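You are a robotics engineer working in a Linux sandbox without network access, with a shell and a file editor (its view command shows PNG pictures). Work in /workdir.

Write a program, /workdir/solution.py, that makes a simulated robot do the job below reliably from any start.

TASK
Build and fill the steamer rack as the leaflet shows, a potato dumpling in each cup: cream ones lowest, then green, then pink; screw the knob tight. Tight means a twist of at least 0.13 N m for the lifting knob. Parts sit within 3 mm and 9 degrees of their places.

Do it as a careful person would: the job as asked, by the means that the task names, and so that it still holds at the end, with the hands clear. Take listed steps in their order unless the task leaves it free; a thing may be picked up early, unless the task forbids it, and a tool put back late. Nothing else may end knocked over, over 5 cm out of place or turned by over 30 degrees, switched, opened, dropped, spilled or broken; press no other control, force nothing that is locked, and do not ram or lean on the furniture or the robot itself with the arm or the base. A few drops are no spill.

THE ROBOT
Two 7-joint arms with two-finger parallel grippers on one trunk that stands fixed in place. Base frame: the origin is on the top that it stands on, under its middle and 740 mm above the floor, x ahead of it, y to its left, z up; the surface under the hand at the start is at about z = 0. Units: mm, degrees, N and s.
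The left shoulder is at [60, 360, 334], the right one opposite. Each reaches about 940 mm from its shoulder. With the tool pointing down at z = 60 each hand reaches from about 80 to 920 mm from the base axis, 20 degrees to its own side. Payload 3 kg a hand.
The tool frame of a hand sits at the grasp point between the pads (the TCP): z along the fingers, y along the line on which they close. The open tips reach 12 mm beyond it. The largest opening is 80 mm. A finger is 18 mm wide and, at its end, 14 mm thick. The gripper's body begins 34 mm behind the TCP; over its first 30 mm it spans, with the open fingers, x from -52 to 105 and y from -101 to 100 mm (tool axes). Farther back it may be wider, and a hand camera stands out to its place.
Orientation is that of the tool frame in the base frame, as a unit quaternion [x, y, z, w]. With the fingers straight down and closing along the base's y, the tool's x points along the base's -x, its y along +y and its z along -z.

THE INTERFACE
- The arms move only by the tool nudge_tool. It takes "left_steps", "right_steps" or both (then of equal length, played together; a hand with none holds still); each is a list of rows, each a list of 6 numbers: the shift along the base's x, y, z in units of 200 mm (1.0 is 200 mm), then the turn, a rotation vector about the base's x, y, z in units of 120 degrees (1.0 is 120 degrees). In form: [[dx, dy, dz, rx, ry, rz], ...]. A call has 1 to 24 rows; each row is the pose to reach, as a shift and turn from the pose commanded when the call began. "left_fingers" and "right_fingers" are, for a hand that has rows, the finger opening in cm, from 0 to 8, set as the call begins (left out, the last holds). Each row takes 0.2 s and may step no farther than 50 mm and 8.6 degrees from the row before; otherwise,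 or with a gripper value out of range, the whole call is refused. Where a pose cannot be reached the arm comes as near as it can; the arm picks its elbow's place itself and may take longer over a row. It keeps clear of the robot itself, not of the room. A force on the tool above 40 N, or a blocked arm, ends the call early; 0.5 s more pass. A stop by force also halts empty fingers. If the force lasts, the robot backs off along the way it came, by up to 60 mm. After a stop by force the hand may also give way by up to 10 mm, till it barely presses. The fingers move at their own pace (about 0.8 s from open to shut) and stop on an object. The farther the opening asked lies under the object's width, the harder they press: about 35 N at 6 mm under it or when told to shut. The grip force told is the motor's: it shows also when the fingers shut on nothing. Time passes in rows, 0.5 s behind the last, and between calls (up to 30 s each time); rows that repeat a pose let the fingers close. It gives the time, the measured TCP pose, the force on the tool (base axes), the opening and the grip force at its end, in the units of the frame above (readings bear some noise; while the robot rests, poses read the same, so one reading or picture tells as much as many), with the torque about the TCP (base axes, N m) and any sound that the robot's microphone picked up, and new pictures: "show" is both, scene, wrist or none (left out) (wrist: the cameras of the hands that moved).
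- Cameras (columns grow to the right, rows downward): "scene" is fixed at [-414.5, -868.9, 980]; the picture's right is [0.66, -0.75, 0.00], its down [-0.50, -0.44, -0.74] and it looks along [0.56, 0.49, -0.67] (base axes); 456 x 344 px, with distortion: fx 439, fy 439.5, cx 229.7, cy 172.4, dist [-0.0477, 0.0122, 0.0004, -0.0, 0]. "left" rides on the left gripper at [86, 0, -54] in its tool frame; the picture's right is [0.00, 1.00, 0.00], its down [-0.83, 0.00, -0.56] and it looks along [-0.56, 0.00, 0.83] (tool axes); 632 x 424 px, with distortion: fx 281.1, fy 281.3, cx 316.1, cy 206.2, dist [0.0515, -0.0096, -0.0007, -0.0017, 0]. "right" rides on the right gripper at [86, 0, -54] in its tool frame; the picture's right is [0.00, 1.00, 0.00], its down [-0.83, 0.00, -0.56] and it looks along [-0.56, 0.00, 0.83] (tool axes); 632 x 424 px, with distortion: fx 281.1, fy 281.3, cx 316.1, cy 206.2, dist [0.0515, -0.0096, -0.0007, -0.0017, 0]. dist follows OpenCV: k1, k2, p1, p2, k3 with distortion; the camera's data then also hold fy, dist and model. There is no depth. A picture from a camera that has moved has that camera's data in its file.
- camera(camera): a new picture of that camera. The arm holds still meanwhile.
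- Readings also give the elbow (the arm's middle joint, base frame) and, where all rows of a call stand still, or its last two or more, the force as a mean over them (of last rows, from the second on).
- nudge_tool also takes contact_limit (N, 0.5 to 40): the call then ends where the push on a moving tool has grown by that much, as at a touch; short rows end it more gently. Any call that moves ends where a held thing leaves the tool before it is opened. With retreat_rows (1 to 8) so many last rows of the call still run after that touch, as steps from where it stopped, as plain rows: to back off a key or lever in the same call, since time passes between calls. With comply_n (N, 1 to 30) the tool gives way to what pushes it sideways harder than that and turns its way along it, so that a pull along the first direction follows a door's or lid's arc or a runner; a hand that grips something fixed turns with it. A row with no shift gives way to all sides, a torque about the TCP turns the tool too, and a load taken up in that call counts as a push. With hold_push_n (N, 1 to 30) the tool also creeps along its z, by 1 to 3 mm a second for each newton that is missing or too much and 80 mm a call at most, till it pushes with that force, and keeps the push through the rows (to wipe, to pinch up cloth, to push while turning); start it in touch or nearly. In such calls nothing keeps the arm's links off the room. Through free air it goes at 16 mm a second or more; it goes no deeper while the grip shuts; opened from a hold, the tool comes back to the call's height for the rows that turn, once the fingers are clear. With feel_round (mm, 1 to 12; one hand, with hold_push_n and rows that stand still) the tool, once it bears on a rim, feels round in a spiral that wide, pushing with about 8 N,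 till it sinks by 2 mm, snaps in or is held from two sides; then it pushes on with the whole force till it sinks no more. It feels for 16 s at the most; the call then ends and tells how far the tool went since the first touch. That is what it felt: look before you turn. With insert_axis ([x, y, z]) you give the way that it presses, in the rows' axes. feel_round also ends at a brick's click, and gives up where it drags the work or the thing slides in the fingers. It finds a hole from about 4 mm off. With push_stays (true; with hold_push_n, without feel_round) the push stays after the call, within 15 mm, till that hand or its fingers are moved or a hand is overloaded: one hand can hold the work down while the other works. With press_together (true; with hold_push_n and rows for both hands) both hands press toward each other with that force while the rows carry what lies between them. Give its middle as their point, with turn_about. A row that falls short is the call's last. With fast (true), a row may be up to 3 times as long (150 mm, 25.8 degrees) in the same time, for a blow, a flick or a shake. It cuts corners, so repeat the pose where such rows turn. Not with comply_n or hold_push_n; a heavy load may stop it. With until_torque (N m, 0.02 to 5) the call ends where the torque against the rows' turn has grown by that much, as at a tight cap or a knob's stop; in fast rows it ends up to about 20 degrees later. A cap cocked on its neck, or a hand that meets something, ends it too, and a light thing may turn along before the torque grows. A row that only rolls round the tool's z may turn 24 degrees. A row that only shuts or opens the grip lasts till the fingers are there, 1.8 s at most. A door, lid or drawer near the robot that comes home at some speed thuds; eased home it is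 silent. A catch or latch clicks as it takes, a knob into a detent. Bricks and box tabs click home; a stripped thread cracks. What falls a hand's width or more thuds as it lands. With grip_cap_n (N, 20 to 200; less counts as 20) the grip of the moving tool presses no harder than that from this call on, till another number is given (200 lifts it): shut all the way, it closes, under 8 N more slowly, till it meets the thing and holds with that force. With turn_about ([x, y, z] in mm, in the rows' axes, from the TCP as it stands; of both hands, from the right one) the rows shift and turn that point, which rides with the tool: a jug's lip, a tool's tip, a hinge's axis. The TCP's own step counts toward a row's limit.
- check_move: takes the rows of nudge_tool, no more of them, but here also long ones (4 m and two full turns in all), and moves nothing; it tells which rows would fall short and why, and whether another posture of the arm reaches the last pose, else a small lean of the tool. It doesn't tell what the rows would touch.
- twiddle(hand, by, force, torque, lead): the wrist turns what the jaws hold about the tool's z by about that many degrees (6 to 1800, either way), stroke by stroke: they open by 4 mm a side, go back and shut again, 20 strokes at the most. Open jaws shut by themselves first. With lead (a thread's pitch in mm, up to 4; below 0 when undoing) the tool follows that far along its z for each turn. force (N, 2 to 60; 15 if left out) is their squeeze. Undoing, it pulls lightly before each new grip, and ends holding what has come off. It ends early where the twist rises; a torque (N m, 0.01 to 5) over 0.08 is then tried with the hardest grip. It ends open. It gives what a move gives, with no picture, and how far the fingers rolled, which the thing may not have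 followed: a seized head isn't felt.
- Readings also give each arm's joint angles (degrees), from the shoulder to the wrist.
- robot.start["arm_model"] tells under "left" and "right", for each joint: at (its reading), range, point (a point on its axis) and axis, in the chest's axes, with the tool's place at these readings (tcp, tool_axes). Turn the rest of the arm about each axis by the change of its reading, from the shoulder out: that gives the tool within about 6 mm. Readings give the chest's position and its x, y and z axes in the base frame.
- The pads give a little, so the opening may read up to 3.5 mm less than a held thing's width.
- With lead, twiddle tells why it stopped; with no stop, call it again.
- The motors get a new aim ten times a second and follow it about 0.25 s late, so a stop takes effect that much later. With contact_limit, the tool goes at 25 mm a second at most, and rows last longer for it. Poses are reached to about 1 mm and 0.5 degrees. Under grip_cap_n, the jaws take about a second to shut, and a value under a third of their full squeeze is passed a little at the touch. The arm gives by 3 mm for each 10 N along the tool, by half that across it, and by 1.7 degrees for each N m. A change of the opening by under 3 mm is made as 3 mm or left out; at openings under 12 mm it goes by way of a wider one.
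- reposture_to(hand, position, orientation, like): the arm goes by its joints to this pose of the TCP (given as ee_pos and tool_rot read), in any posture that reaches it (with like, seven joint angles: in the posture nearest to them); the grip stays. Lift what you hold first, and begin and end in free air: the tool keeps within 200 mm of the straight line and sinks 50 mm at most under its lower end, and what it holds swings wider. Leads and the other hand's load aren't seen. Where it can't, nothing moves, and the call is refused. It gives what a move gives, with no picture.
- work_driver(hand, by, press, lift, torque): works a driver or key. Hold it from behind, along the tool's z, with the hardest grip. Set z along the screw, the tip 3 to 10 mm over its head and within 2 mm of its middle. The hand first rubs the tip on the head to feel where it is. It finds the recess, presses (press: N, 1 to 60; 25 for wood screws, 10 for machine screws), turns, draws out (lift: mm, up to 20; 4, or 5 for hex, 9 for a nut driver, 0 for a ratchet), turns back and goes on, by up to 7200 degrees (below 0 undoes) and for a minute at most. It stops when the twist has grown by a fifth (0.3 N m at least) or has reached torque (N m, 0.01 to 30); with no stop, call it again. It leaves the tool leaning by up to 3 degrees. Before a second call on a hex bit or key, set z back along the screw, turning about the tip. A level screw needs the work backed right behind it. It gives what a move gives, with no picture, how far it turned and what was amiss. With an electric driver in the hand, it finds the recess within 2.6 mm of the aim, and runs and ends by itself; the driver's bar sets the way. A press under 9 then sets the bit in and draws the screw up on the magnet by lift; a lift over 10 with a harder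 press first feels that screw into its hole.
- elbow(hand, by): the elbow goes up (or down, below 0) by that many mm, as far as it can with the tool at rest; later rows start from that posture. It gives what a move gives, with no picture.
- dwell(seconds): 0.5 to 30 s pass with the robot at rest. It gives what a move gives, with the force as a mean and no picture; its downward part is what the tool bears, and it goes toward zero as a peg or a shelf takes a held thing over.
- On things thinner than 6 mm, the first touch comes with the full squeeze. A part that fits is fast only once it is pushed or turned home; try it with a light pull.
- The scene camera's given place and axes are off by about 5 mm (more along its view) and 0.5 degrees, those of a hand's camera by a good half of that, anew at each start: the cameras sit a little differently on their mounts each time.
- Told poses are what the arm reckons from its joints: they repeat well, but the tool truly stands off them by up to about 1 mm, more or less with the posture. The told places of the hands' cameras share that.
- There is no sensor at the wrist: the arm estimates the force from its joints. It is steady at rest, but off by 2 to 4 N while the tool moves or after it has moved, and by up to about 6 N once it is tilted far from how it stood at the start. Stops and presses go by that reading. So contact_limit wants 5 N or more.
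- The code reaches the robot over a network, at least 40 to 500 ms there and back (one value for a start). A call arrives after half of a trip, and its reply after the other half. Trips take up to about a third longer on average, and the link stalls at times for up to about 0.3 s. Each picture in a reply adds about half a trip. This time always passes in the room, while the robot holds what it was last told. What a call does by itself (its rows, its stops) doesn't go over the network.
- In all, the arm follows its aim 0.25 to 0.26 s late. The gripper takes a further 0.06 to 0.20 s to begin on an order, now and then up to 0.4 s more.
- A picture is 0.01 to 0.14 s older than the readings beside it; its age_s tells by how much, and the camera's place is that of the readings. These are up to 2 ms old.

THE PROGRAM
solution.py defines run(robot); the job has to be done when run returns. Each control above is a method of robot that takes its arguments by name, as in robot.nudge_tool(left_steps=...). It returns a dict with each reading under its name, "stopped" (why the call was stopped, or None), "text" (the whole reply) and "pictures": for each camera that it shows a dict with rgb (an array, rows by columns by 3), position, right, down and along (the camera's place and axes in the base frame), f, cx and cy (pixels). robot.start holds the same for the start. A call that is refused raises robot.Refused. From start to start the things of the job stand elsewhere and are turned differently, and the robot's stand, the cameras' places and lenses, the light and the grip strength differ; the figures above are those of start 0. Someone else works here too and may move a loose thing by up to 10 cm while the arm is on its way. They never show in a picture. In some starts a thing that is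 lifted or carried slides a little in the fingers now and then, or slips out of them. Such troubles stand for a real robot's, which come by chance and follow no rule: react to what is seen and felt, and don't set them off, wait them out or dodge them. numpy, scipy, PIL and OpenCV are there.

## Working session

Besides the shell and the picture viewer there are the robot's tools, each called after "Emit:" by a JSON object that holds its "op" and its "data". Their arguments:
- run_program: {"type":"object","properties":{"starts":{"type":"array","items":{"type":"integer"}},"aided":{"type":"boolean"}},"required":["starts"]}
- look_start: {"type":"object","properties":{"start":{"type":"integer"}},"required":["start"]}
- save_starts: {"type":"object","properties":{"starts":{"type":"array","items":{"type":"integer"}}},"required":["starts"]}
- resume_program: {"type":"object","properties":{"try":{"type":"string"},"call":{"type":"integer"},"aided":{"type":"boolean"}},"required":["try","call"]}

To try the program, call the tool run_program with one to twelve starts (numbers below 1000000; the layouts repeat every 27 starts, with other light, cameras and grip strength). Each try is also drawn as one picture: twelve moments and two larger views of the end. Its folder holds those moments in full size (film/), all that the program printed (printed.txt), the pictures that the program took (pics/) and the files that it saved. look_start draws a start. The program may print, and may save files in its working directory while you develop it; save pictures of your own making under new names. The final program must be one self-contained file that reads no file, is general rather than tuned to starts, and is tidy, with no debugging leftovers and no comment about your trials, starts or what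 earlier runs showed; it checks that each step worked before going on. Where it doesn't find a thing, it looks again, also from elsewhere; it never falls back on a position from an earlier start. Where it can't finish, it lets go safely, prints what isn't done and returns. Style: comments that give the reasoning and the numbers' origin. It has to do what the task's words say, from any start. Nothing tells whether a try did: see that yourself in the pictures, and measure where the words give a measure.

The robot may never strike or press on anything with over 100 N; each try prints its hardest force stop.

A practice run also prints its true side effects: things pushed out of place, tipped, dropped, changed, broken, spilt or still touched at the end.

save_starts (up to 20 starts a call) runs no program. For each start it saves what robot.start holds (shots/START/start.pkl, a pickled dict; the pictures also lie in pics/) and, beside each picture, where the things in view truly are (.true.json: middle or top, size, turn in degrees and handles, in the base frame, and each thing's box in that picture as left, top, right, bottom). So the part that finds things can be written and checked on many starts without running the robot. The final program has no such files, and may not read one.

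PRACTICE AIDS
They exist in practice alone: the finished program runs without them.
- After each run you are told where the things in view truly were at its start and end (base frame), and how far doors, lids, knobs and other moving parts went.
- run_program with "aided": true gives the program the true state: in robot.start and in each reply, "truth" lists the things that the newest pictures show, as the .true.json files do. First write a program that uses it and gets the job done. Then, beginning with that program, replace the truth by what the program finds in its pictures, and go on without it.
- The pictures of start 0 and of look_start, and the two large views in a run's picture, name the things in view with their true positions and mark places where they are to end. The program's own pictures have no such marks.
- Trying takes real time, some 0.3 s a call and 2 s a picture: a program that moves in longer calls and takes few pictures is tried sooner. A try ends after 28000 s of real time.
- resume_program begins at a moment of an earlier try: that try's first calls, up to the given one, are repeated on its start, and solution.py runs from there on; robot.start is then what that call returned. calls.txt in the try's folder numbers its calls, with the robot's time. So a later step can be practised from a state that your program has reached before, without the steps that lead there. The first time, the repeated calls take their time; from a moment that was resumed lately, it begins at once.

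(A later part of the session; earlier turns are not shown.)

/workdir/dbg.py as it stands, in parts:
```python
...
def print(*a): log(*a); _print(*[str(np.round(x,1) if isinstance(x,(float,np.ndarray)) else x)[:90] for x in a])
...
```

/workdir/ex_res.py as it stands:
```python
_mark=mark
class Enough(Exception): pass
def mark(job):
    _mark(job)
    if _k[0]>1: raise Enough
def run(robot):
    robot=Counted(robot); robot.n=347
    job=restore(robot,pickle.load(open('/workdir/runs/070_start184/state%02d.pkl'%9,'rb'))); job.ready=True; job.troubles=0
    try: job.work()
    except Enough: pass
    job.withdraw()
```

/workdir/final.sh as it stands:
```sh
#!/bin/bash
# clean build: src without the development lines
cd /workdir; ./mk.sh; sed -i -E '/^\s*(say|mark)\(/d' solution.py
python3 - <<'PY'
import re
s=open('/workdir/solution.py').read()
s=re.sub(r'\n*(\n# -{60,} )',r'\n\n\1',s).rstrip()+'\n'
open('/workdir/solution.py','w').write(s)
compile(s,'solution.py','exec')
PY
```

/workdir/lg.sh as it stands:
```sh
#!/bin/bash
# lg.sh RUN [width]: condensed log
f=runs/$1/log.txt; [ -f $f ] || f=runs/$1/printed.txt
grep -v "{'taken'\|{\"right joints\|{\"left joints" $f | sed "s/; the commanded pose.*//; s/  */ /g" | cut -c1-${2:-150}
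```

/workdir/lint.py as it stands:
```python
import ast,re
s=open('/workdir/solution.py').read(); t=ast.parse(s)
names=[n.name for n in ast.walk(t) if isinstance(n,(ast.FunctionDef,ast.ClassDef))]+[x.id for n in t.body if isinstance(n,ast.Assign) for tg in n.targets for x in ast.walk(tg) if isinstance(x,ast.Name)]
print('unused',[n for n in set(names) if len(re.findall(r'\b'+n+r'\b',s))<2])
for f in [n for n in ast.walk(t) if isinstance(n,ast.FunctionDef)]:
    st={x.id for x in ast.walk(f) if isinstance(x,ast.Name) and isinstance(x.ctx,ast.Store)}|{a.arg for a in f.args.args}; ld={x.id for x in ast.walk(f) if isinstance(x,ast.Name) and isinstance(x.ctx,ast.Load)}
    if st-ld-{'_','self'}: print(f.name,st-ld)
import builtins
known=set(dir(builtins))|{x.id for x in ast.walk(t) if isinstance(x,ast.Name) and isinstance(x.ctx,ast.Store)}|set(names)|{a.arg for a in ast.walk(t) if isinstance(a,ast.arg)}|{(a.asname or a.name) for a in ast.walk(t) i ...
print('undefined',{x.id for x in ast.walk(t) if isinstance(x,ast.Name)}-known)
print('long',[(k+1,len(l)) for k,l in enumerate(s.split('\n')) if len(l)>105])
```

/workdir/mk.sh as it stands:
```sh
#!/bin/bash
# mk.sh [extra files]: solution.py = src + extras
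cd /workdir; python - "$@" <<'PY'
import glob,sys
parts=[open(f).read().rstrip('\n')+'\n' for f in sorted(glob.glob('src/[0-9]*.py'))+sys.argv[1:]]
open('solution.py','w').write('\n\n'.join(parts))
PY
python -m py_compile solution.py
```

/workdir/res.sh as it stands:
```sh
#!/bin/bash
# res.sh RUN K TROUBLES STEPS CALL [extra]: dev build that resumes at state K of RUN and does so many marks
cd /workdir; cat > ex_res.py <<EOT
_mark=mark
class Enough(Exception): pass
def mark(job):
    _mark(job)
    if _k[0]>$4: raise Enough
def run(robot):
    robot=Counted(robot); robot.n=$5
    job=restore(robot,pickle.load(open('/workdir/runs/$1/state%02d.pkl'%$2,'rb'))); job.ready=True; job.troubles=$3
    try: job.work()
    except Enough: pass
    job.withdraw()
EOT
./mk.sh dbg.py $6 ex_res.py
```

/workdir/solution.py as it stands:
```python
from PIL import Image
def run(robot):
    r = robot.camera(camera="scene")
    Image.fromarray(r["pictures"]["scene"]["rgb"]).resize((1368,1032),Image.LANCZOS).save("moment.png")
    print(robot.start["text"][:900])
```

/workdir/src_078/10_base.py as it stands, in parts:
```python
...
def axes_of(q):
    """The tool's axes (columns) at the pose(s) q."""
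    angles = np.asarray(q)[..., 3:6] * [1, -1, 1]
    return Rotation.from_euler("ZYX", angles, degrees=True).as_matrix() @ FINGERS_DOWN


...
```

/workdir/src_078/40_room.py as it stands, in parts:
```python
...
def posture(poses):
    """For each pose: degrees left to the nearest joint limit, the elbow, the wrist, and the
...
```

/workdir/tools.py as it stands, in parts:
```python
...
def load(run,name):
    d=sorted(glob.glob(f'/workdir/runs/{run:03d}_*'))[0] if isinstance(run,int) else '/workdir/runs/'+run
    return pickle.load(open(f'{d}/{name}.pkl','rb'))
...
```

View /workdir/runs/079_start201/moment.png

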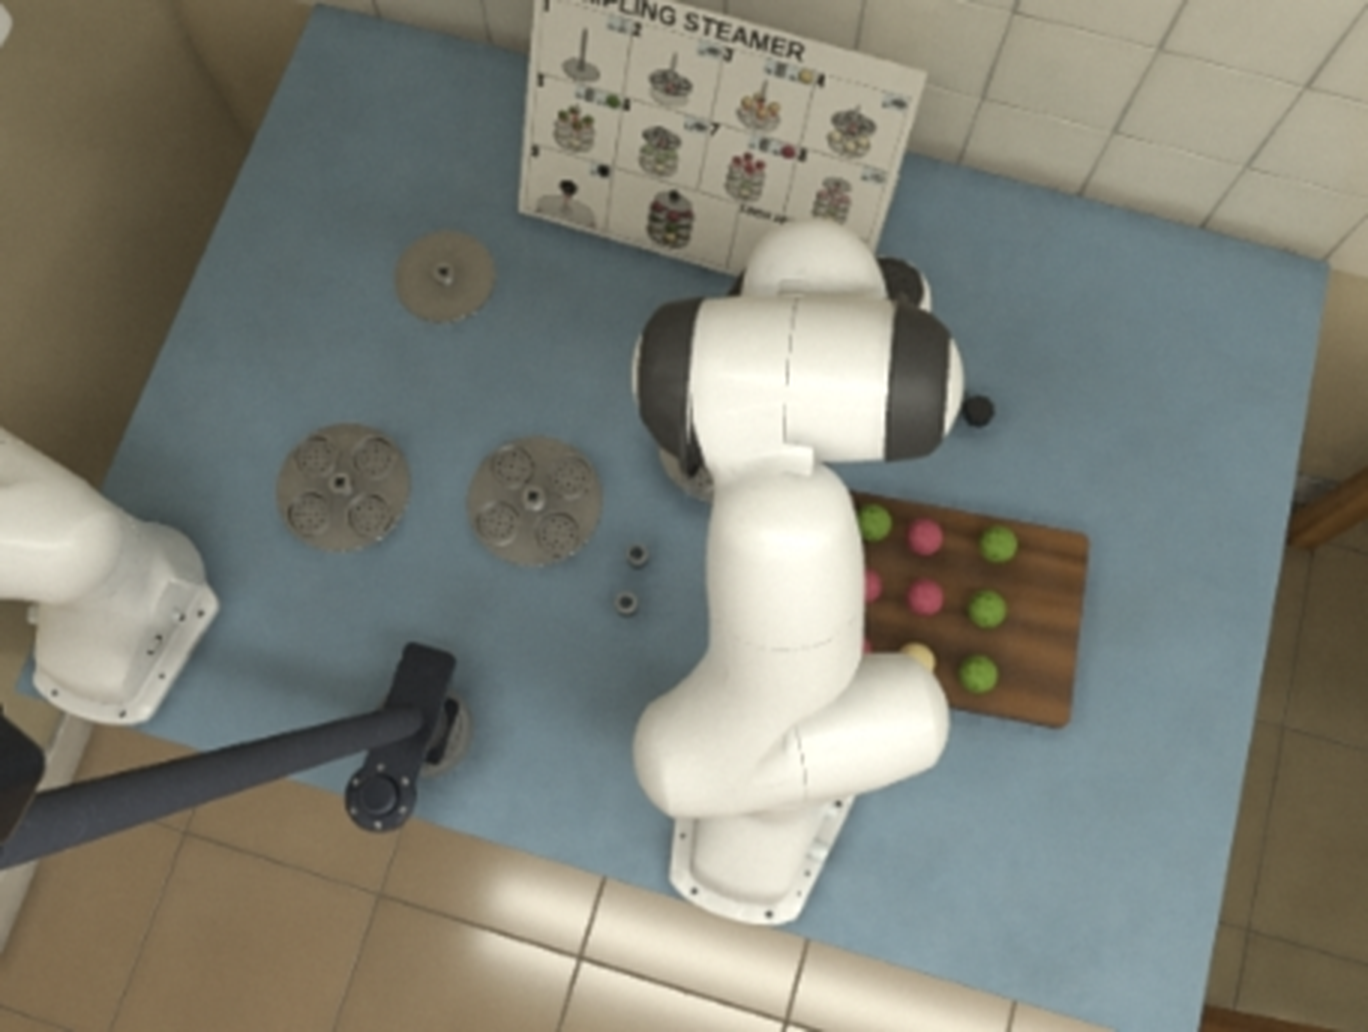

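```bash
cd /workdir && ./mk.sh && sed -n 1,92p src/40_room.py | cut -c1-120; cat > t115.py <<'EOF'
import numpy as np
from solution import *
p=np.array([[503,-358.8,25,-47.2,5,0]])
spare,el,wr,sd=posture(p); print(spare,el,wr,sd)
axes=axes_of(p[0]); neck=p[0,:3]-np.outer([190,230],axes[:,2]); f=np.linspace(wr[0],el[0],9)[:5]
links=np.vstack([neck,f,f+35*sd[0],f+70*sd[0]])
print(np.round(np.c_[links,np.linalg.norm(links-[398,-217,189],axis=1)]))
EOF
python3 t115.py
```

```text
# ---------------------------------------------------------------- the arm in the room

def finger_boxes(opening):
    """Both fingers as boxes (low and high corner) in the tool's frame: tip, slant, root."""
    boxes = []
    for x, y0, y1, z0, z1 in ((9, 0, 15, -7, 12), (10, 8, 21, -16, -7), (10.5, 11, 27, -36, -16)):
        for side in (1, -1):
            ys = sorted([side * (opening / 2 + y0), side * (opening / 2 + y1)])
            boxes.append([[-x, ys[0], z0], [x, ys[1], z1]])
    return np.array(boxes, float)


def box_corners(low, high):
    return np.where(np.indices((2, 2, 2)).reshape(3, -1).T, high, low)


def prism(outline, y0, y1, step):
    """Points on the mantle of a prism along the tool's y with this outline in x and z."""
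    corners = np.array(outline, float)
    rim = np.vstack([np.linspace(a, b, int(np.linalg.norm(b - a) / step) + 1, endpoint=False)
                     for a, b in zip(corners, np.roll(corners, -1, 0))])
    return np.array([[x, y, z] for x, z in rim
                     for y in np.linspace(y0, y1, int((y1 - y0) / step) + 2)])


# The hand's body in the tool's frame, measured in pictures of it.
HAND_BODY = np.vstack([
    prism([(23, -34), (32, -60), (32, -75), (-32, -75), (-32, -60), (-23, -34)], -101, 101, 7),
    prism([(33, -85), (33, -160), (-33, -160), (-33, -85)], -95, 95, 12),
    prism([(-25, -44), (-25, -84), (-52, -84), (-52, -44)], -16, 16, 7),
    prism([(73, -63), (91.5, -50), (104.5, -69), (86, -82)], -13, 13, 6),
    prism([(31, -84), (73, -66), (80, -76), (31, -94)], -6, 6, 7),
    *[ring(46, z, 36) for z in range(-107, -170, -10)]])


def depth_below(points, pitch):
    """How far these points of the tool's frame reach below the TCP at this pitch."""
    return -(points @ axes_of(pose(UP, 0, pitch))[2]).min()


def hand_points(opening):
    fingers = [prism([(low[0], low[2]), (high[0], low[2]), (high[0], high[2]), (low[0], high[2])],
                     low[1], high[1], 6.5) for low, high in finger_boxes(opening)]
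    return np.vstack(fingers + [HAND_BODY])


SHOULDER = np.array([60.0, -360.0, 334.0])
LAST_JOINT = np.radians(np.arange(-204, 115, 4.0))


def posture(poses):
    """For each pose: degrees left to the nearest joint limit, the elbow, the wrist, and the
    wrist's axis towards the forearm's side piece.

    The links' lengths and the limits are those of robot.start["arm_model"]. For each angle
    of the last joint the rest follows in closed form; the arm likes its elbow high."""
    def dot(a, b):
        return (a * b).sum(-1)

    x, y, z = (axes_of(poses)[:, None, :, k] for k in range(3))
    crank = np.sin(LAST_JOINT)[:, None] * y - np.cos(LAST_JOINT)[:, None] * x
    wrist = poses[:, None, :3] - 207 * z - 88 * crank
    span = wrist - SHOULDER
    a, b = 316 * 384 - 82.5 ** 2, 82.5 * (316 + 384)
    with np.errstate(invalid="ignore"):
        q4 = np.arctan2(b, a) + np.arccos((dot(span, span) - 316 ** 2 - 384 ** 2 - 2 * 82.5 ** 2)
                                          / (2 * np.hypot(a, b)))
        along = 316 * np.cos(q4) + 82.5 * np.sin(q4) + 384
        aside = 82.5 * np.cos(q4) - 316 * np.sin(q4) - 82.5
        q6 = (np.arctan2(dot(span, crank), dot(span, z)) % (2 * np.pi)
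              - np.arccos(along / np.hypot(dot(span, z), dot(span, crank))))
        forearm = np.cos(q6)[..., None] * z + np.sin(q6)[..., None] * crank
        offset = (span - along[..., None] * forearm) / aside[..., None]
        q2 = np.arccos(np.cos(q4) * forearm[..., 2] - np.sin(q4) * offset[..., 2])
        q5 = np.arccos(np.clip(dot(np.cross(forearm, offset), np.cross(crank, z)), -1, 1))
    q2, q4, q5, q6 = np.degrees([q2, q4, q5, q6])
    slack = np.nan_to_num(np.min([99 - q2, 174 - q4, 164 - q5, q6 + 33, 179 - q6], 0), nan=-90)
    elbow = np.nan_to_num(wrist - 384 * forearm + 82.5 * offset)
    rows, best = np.arange(len(poses)), (elbow[..., 2] + 40 * np.minimum(slack, 6)).argmax(1)
    # A limit that is only avoided by swinging the elbow far down counts as reached.
    sunk = elbow[..., 2].max(1) - elbow[rows, best, 2]
    # With the hand bent back past the forearm's line, the wrist may flip to its other side.
    straight = (np.nan_to_num(q6[rows, best]) + 12) / 2
    spare = np.min([slack[rows, best], (110 - sunk) / 10, straight], 0)
    # The last joint's range, as a yaw from the direction in which the arm reaches.
    turn = poses[:, 3] - bearing(poses[:, :3] - SHOULDER)
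    return (np.min([spare, turn + 115, 195 - turn], 0), elbow[rows, best], wrist[rows, best],
            np.cross(crank, z)[rows, best])


class Room:
    """What the arm has to miss: upright columns (x, y, radius, top), the leaning leaflet and
[9.15820888] [[ 259.94342437 -350.4906583   592.05900386]] [[ 405.04265512 -365.18172293  227.37744982]] [[-0.21930941  0.97273136 -0.07547909]]
[[ 492. -347.  214.  162.]
 [ 489. -344.  254.  170.]
 [ 405. -365.  227.  153.]
 [ 387. -363.  273.  169.]
 [ 369. -362.  319.  196.]
 [ 351. -360.  364.  231.]
 [ 332. -358.  410.  270.]
 [ 397. -331.  225.  120.]
 [ 379. -329.  270.  140.]
 [ 361. -327.  316.  172.]
 [ 343. -326.  361.  211.]
 [ 325. -324.  407.  254.]
 [ 390. -297.  222.   87.]
 [ 372. -295.  268.  114.]
 [ 353. -293.  313.  153.]
 [ 335. -292.  359.  196.]
 [ 317. -290.  404.  241.]]
```

```bash
cd /workdir && sed -n 129,240p src/50_hand.py | cut -c1-120; grep -n "raise_elbow" src/*.py; grep -l "leant" runs/07[0-8]*/log.txt | head
```

```text
    def raise_elbow(self):
        """The elbow tends to sink sideways, which takes the wrist off the planned way."""
        if posture(self.pose[None])[1][0, 2] - self.elbow[2] > 7:
            self.note(self.robot.elbow(hand=self.side, by=300))

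    def go_home(self):
        """Goes by the joints, from high above everything, to where the arm stands at ease."""
        self.note(self.robot.reposture_to(
            hand=self.side, position=HOME[:3].tolist(), like=HOME_JOINTS,
            orientation=Rotation.from_matrix(axes_of(HOME)).as_quat().tolist()))
        self.pose[3] = wrap(self.pose[3])

    def unwind(self, room):
        """The first and third joints can wind up against each other till one meets its limit."""
        if abs(self.joints[2]) > 35:
            self.travel(HOME, room)
            self.go_home()

    def ways_to(self, goal, room, load, margin, spare):
        """Ways to the goal, the lowest first, that keep the hand and its load `margin` clear of
        everything and the joints `spare` degrees off their limits, but for the first stretch
        straight up and the last one straight down."""
        points = np.vstack([hand_points(self.opening), load])

        def is_clear(poses):
            # Above 42 mm they also miss a loose thing that has been moved unseen.
            lowest = poses[:, 2] + (axes_of(poses)[:, 2] @ points.T).min(1)
            clear = (lowest >= 42) & (posture(poses)[0] >= spare)
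            clear[clear] = room.clearance(poses[clear], points, margin + 1) >= margin
            return clear

        def clear_above(q):
            poses = (lifted(q, dz) for dz in range(0, 300, 10))
            return next((above for above in poses if is_clear(above[None])[0]), None)

        def raised(q, z, out):
            return pose(at_height(q, z) + out * heading(bearing(q[:3] - SHOULDER)), *q[3:])

        first, last = clear_above(self.pose), clear_above(goal)
        if first is None or last is None:
            return
        # A bulge keeps the elbow off its limits: outward near the shoulder, inward far from it.
        bulges = [(0, 0, 0)] + [(a * size, size, b * size) for size in (70, -70, 140, -140)
                                for a, b in ((0, 0), (1, 0), (0, 1))]
        for top, outs in product(np.arange(max(first[2], last[2]), 520, 30), bulges):
            way = [first, *(raised(q, top, out)
                            for q, out in zip((first, (first + last) / 2, last), outs)), last]
            steps = steps_along(way, 20)
            if is_clear(steps[::4]).all() and is_clear(steps).all():
                yield way

    def way_to(self, goal, room, load, onward):
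        """The roomiest way that also lets the hand go `onward` straight down from the goal."""
        for margin, spare in ((15, 5), (10, 3), (6, 0.6), (3, 0.6)):
            for way in islice(self.ways_to(goal, room, load, margin, spare), 6):
                if self.reaches(way + [lifted(goal, -onward)]):
                    return way
        return None

    def unfold(self, room):
        """Folded up near its shoulder, the arm may be unable to lift without meeting itself.
        It then edges to where the joints have more to spare."""
        edges = np.vstack([np.pad(ring(20, 8, 8), ((0, 0), (0, 3))), np.outer([12, -12], np.eye(6)[3])])
        for _ in range(6):
            if self.pose[2] > POST_TOP + 100 or self.reaches([lifted(self.pose, 50)]):
                return
            poses = self.pose + edges[room.clearance(self.pose + edges, hand_points(self.opening)) > 1]
            poses = sorted(poses, key=lambda q: -posture(np.array([q, lifted(q, 80)]))[0].sum())
            self.follow(list(islice((q for q in poses if self.reaches([q])), 1)), stride=8.0)

    def travel(self, goal, room, load=NO_LOAD, onward=0.0):
        self.raise_elbow()
        way = self.way_to(goal, room, load, onward)
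        if way is None:
            # The arm may be caught in an odd posture. Going by the joints sinks 50 mm at most.
            self.follow([lifted(self.pose, max(350 - self.pose[2], 0))], stride=28.0)
            if self.pose[2] > POST_TOP + 100:
                self.go_home()
            way = self.way_to(goal, room, load, onward)
        if way is None:
            raise NoWay("there is no clear way")
        for leg in (way, [goal]) if way[-1][2] > goal[2] else (way,):
            self.go(*leg, stride=28.0 if len(load) else 45.0)
            self.raise_elbow()
src/50_hand.py:129:    def raise_elbow(self):
src/50_hand.py:200:        self.raise_elbow()
src/50_hand.py:212:            self.raise_elbow()
src/70_job.py:938:        hand.raise_elbow()
runs/078_start201/log.txt
```

```bash
cd /workdir && sed -n '525,570p' runs/073_start301/calls.txt | cut -c1-60 | tr '\n' ';'; echo; python3 - <<'EOF'
import json,glob
for f in sorted(glob.glob('runs/073_start301/pics/5[2-9]?_right.json')):
    d=json.load(open(f)); print(f[-14:], [round(x) for x in d['position']])
EOF
```

```text
525 797.8 s nudge_tool;526 799.1 s nudge_tool;527 800.7 s nudge_tool;528 800.8 s camera;529 801.0 s check_move;530 803.6 s nudge_tool;531 803.6 s camera;532 804.1 s check_move;533 806.5 s nudge_tool;534 806.5 s camera;535 806.8 s check_move;536 809.1 s nudge_tool;537 810.3 s nudge_tool;538 810.4 s camera;539 810.8 s check_move;540 813.8 s nudge_tool;541 816.7 s nudge_tool;542 817.9 s nudge_tool;543 818.0 s camera;544 818.3 s check_move;545 822.5 s nudge_tool;546 823.7 s nudge_tool;547 823.8 s camera;548 824.2 s check_move;549 826.5 s nudge_tool;550 826.6 s camera;551 826.8 s check_move;552 828.3 s nudge_tool;553 828.4 s camera;554 828.5 s check_move;555 830.1 s nudge_tool;556 830.2 s camera;557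 832.4 s nudge_tool;558 832.5 s check_move;559 836.1 s nudge_tool;560 837.3 s nudge_tool;561 837.4 s camera;562 837.6 s check_move;563 839.8 s nudge_tool;564 841.0 s nudge_tool;565 841.1 s camera;566 841.5 s check_move;567 841.6 s check_move;568 846.0 s nudge_tool;569 846.1 s camera;570 846.4 s check_move;
522_right.json [354, -193, 225]
527_right.json [309, -406, 151]
539_right.json [310, -405, 153]
543_right.json [377, -231, 311]
545_right.json [376, -230, 215]
552_right.json [376, -229, 225]
556_right.json [328, -503, 151]
568_right.json [326, -503, 154]
572_right.json [357, -185, 310]
574_right.json [357, -183, 216]
580_right.json [356, -185, 225]
583_right.json [390, -202, 406]
586_right.json [405, -158, 210]
590_right.json [346, -185, 211]
595_right.json [371, -245, 211]
```

```bash
cd /workdir && python3 - <<'EOF'
import json,glob,os
fs=sorted(glob.glob('runs/073_start301/pics/*_right.json'),key=lambda f:int(os.path.basename(f).split('_')[0]))
print(len(fs))
out=[]
for k,f in enumerate(fs):
    d=json.load(open(f)); 
    if 96<=k<=126: out.append(f"{k}:{os.path.basename(f).split('_')[0]} {[round(x) for x in d['position']]}")
print('; '.join(out))
EOF
grep camera runs/073_start301/calls.txt | awk 'NR>=96 && NR<=126 {printf "%d:%s ", NR, $1}'
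```

```text
296
96:545 [376, -230, 215]; 97:552 [376, -229, 225]; 98:556 [328, -503, 151]; 99:568 [326, -503, 154]; 100:572 [357, -185, 310]; 101:574 [357, -183, 216]; 102:580 [356, -185, 225]; 103:583 [390, -202, 406]; 104:586 [405, -158, 210]; 105:590 [346, -185, 211]; 106:595 [371, -245, 211]; 107:600 [433, -218, 210]; 108:603 [411, -220, 278]; 109:606 [402, -180, 278]; 110:609 [364, -194, 277]; 111:614 [193, 173, 153]; 112:618 [175, 147, 154]; 113:622 [389, -202, 406]; 114:625 [410, -220, 276]; 115:628 [403, -180, 278]; 116:631 [363, -194, 277]; 117:634 [408, -195, 335]; 118:637 [406, -157, 211]; 119:640 [346, -186, 210]; 120:646 [372, -246, 211]; 121:650 [434, -218, 210]; 122:653 [416, -433, 430]; 123:656 [417, -133, 429]; 124:659 [416, 166, 430]; 125:663 [496, -400, 162]; 126:667 [553, -463, 135]
96:494 97:501 98:505 99:516 100:520 101:522 102:528 103:531 104:534 105:538 106:543 107:547 108:550 109:553 110:556 111:561 112:565 113:569 114:572 115:575 116:578 117:581 118:584 119:587 120:592 121:596 122:599 123:602 124:605 125:609 126:613 
```

```bash
cd /workdir && ./res.sh 078_start301 14 1 5 565 && python3 -c "
import pickle,numpy as np
s=pickle.load(open('runs/078_start301/state14.pkl','rb')); print(s['yaw'],s['rack'])"
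```

```text
45.01107783425624 {'post': array([ 388.79416948, -198.73348061,    0.        ]), 'yaw': np.float64(25.699752139329362), 'gauged_at': array([ 388.3598269 , -198.99453142,    0.        ]), 'parts': ['tray', 'tube', 'tray', 'tube'], 'twist': np.float64(-0.31649729587279296), 'filled': {0, 1, 2, 3}, 'tight': False}
```

Emit:
{"op": "resume_program", "data": {"try": "073_start301", "call": 565}}

```text
start 301: the program ran to its end; ended at 1115 s after 200 calls; force stops 0; side effects: none; picture: runs/080_start301/film.png
truly, at the start (base frame, mm): steamer foot middle [338.0, -215.0, 94.0], turned -77.0 degrees; plain dumpling middle [261.0, -599.0, 25.0], turned -76.0 degrees; plain dumpling middle [400.0, -563.0, 25.0], turned -76.0 degrees; plain dumpling middle [331.0, -581.0, 25.0], turned -76.0 degrees; plain dumpling middle [227.0, -467.0, 25.0], turned -76.0 degrees; steamer tray middle [275.0, -20.0, 9.0], turned -82.0 degrees; spacer tube middle [180.0, -158.0, 14.0], turned -94.0 degrees; spinach dumpling middle [383.0, -497.0, 25.0], turned -76.0 degrees; spinach dumpling middle [349.0, -366.0, 25.0], turned -76.0 degrees; spinach dumpling middle [244.0, -533.0, 25.0], turned -76.0 degrees; spinach dumpling middle [314.0, -515.0, 25.0], turned -76.0 degrees; steamer tray middle [465.0, -17.0, 9.0], turned -100.0 degrees; spacer tube middle [223.0, -156.0, 14.0], turned -100.0 degrees; beet dumpling middle [297.0, -449.0, 25.0], turned -76.0 degrees; beet dumpling middle [366.0, -431.0, 25.0], turned -76.0 degrees; beet dumpling middle [210.0, -402.0, 25.0], turned -76.0 degrees
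truly, at the end (base frame, mm): steamer foot middle [390.0, -200.0, 94.0], turned -64.0 degrees; plain dumpling middle [346.0, -184.0, 42.0], turned 48.0 degrees; plain dumpling middle [405.0, -156.0, 42.0], turned -34.0 degrees; steamer tray middle [390.0, -200.0, 79.0], turned -155.0 degrees; spinach dumpling middle [405.0, -155.0, 88.0], turned -49.0 degrees; spinach dumpling middle [345.0, -183.0, 88.0], turned 8.0 degrees; steamer tray middle [390.0, -200.0, 33.0], turned -154.0 degrees; spacer tube middle [389.0, -199.0, 148.0], turned -140.0 degrees; beet dumpling middle [297.0, -449.0, 25.0], turned -76.0 degrees; beet dumpling middle [366.0, -431.0, 25.0], turned -76.0 degrees; beet dumpling middle [210.0, -402.0, 25.0], turned -76.0 degrees; beet dumpling middle [280.0, -384.0, 25.0], turned -76.0 degrees; steamer tray middle [389.0, -200.0, 125.0], turned -64.0 degrees; drip cover middle [472.0, 208.0, 7.0], turned -65.0 degrees; lifting knob middle [499.0, -398.0, 14.0], turned -179.0 degrees; steamer leaflet middle [698.0, -146.0, 133.0], turned -88.0 degrees
Looking again: there is no room to take the tray
```

```bash
cd /workdir && ./lg.sh $(ls runs | tail -1) 200 | head -70
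```

```text
 post [ 0.6 -0.7 0. ] -0.06
 seated
 cups {0, 1, 2, 3} {0, 1, 2, 3} []
 in cup 0 135 [ 0.32 0.2 13.5 ] 1.0 0.75 006
 in cup 1 135 [-0.11 -0.12 13.5 ] 1.0 0.26 007
 in cup 2 135 [ 0.59 0.06 13.5 ] 1.0 0.38 008
 in cup 3 135 [ 0.08 0.09 13.5 ] 1.0 0.7 009
 lumps knob 0.8 1.0 [ 498. -400. 0.]
# 0 tray call 608 pic 12 t 886.1 cpu 7
 inspected knob [ 498.88 -397.95 13.68] [ 0.88 2.05 -2.32] 0.0 3.15 013 014 015
 post [0.2 0. 0. ] -0.14
 seen tray [160.66 216.98 0.28] [-1.27 0.36 0.28] 28.99
Looking again: there is no room to take the tray
# 1 tray call 632 pic 19 t 923.0 cpu 11
 post [0.1 0. 0. ] -0.19
 seated
 cups {0, 1, 2, 3} {0, 1, 2, 3} []
 in cup 0 135 [-0.41 0.22 13.5 ] 1.0 0.74 025
 in cup 1 135 [-0.13 0.12 13.5 ] 1.0 0.27 026
 in cup 2 135 [ 0.23 -0.03 13.5 ] 1.0 0.36 027
 in cup 3 135 [-0.1 0.13 13.5 ] 1.0 0.67 028
 lumps knob 0.8 1.0 [ 496. -400. 0.]
# 2 tray call 674 pic 31 t 967.6 cpu 17
 inspected knob [ 498.84 -397.95 13.74] [ 2.84 2.05 -2.26] 0.0 3.25 032 033 034
 seen tray [161.02 216.67 0.23] [-4.16 -2.26 0.23] 29.05
 drag [161.02 216.67 0. ] [209.1 202.93 0. ] 7.75 [206.05 203.9 20.98 -25. -25. 0. ]
# 3 tray call 696 pic 35 t 1015.0 cpu 24
 post [-0.1 0. 0. ] -0.0
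 seen tray [204.26 208.18 0.26] [-4.84 5.25 0.26] 26.98
 seen tray [204.19 208.17 0.09] [-0.07 -0.01 0.09] 27.04
 grip [206.87 209.53 22. 27.04 -45. 0. ] [ 0.13 -0.83 0.2 ] 24.1 39.9
 in hand [ 0.21 -0.36 0.38] [ 0.01 -0.19 0. ]
 lowest [ 392.29 -198.6 137.82 25.61 -44.92 0.03] 0
 in hand [-0. 0. -0.] [-0.05 0. -0. ]
 in hand [ 0. -0. 0.01] [ 0.02 -0.01 -0. ]
 stud [array([ 0.11, -0.02, 189. ]), array([ 0.11, -0.03, 189. ])] [ -0.3 -0.12 177.11]
 in hand [ 0.01 -0. 0.02] [ 0. -0.07 -0.01]
 wiggled [ 0.5 -0.5 167.73] [ 1.6 1.4 -0.9]
 lowered [ -0.3 0.2 116.93] [ 3.2 1.5 -0.4]
 seated [-0.55 -0.15 -0.08] -0.2 0.07
# 4 tube call 738 pic 45 t 1072.0 cpu 27
 rings [-0.81 0.37 0.95] 2.7 0.89
 seen tube [ 222.93 -156.14 28. ] [-0.83 0.52 28. ] 0.0
 grip [ 222.58 -152.16 22. 95. -45. 0. ] [ 0.02 -0.14 -0.4 ] 22.1 39.8
 rings 2.63
 in hand [-0.31 -0.2 0.7 ] [0. 0. 0.]
 lowest [ 392.29 -196.34 154.9 54.51 -45.22 -0.14] 0
 rings 2.46
 in hand [ 0. -0.06 0. ] [0. 0. 0.]
 rings 2.48
 in hand [ 0.06 0. -0. ] [0. 0. 0.]
 stud [array([ -0.09, -0.02, 189. ]), array([ -0.09, -0.05, 189. ])] [ -0.24 -0.21 177.78]
 rings 2.52
 in hand [ 0.11 0.12 -0.35] [0. 0. 0.]
 wiggled [ 0.45 -0.27 167.63] [ 4.2 -1.7 1.4]
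 lowered [ -0.15 0.53 134.53] [ 3.4 -0.2 1. ]
 wall 0.64
# 5 pink call 763 pic 51 t 1111.6 cpu 29
```

```bash
cd /workdir && ./final.sh && python3 lint.py && wc -l solution.py && grep -nE "say\(|mark\(|pickle|open\(|truth|print\(" solution.py; grep -niE "#.*\b(starts?|trials?|runs?|earlier|tried|practice|debug)\b" solution.py | cut -c1-140; grep -n "def square_up" -A27 solution.py; cp solution.py final_081.py; cp -r src src_081; md5sum solution.py
```

```text
unused []
undefined set()
long []
2522 solution.py
2498:                print("Looking again:", trouble)
2522:        print("Not done: the leaflet's steps from the", name_of(job.rack.next), "on.")
670:    # A dot near a cup's rim may pass for a cup's middle, so fewer of them are tried too.
797:    # A glint on the thread may outshine the face, so the guess itself is tried as well.
1029:    # A pose like one that has failed is tried again only where nothing else will do.
1545:        # Repeated surveys start with another sweep and stand aside, so that other spots are hidden.
2423:        # The left hand starts over the work; it is not needed and waits out of the way.
2164:    def square_up(self):
2165-        """Turns the top tray square to the post. The open jaws come down round a cup, and one
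2166-        of them pushes it slowly; shutting them would rock the tray and slip off the rim."""
2167-        hand, rack, pitch, opening = self.hand, self.rack, -45, 2 * CUP_R + 8
2168-        hub = at_height(rack.post, rack.floor)
2169-        grips = [self.at_cup(hub + CUP_AT * heading(way), dumpling_in_hand(pitch), [way], pitch)[0]
2170-                 for way in rack.yaw + rack.twist + np.arange(-225, 316, 90)]
2171-        grip, margin = best_of(lifted(np.array(grips), -7), self.room(rims=False),
2172-                               hand_points(opening), 60)
2173-        if margin < 1:
2174-            return
2175-        cup = np.argmin([apart(middle, grip) for middle in rack.cups()])
2176-        self.open_to(opening)
2177-        self.travel(lifted(grip, 32), 32)
2178-        grip[:3] += self.find_cup(hand.look(), cup) - rack.cups()[cup]
2179-        self.line_up(grip)
2180-        if hand.feel_down(hand.pose[2] - grip[2], 8):
2181-            raise Trouble("the fingers met something beside the cup")
2182-        way = -np.sign(rack.twist) * heading(grip[3] + 90)
2183-        slack = (grip - hand.pose)[:3] @ way + hand.opening / 2 - CUP_R
2184-        far = slack + CUP_AT * np.radians(abs(rack.twist))
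2185-        hand.shift(np.outer(np.minimum(np.arange(1, 19) / 16, 1) * far, way), contact_limit=8)
2186-        hand.shift(np.outer([1, 2, 3, 3], -way))
2187-        if not self.tray_lies_at(hub):
2188-            raise Trouble("the tray is not on its seat")
2189-
2190-    def is_seated(self, kind):
2191-        """Whether a part of this kind lies on the rack's seat."""
24039e8b2732f1ee975a23737dadd28d  solution.py
```

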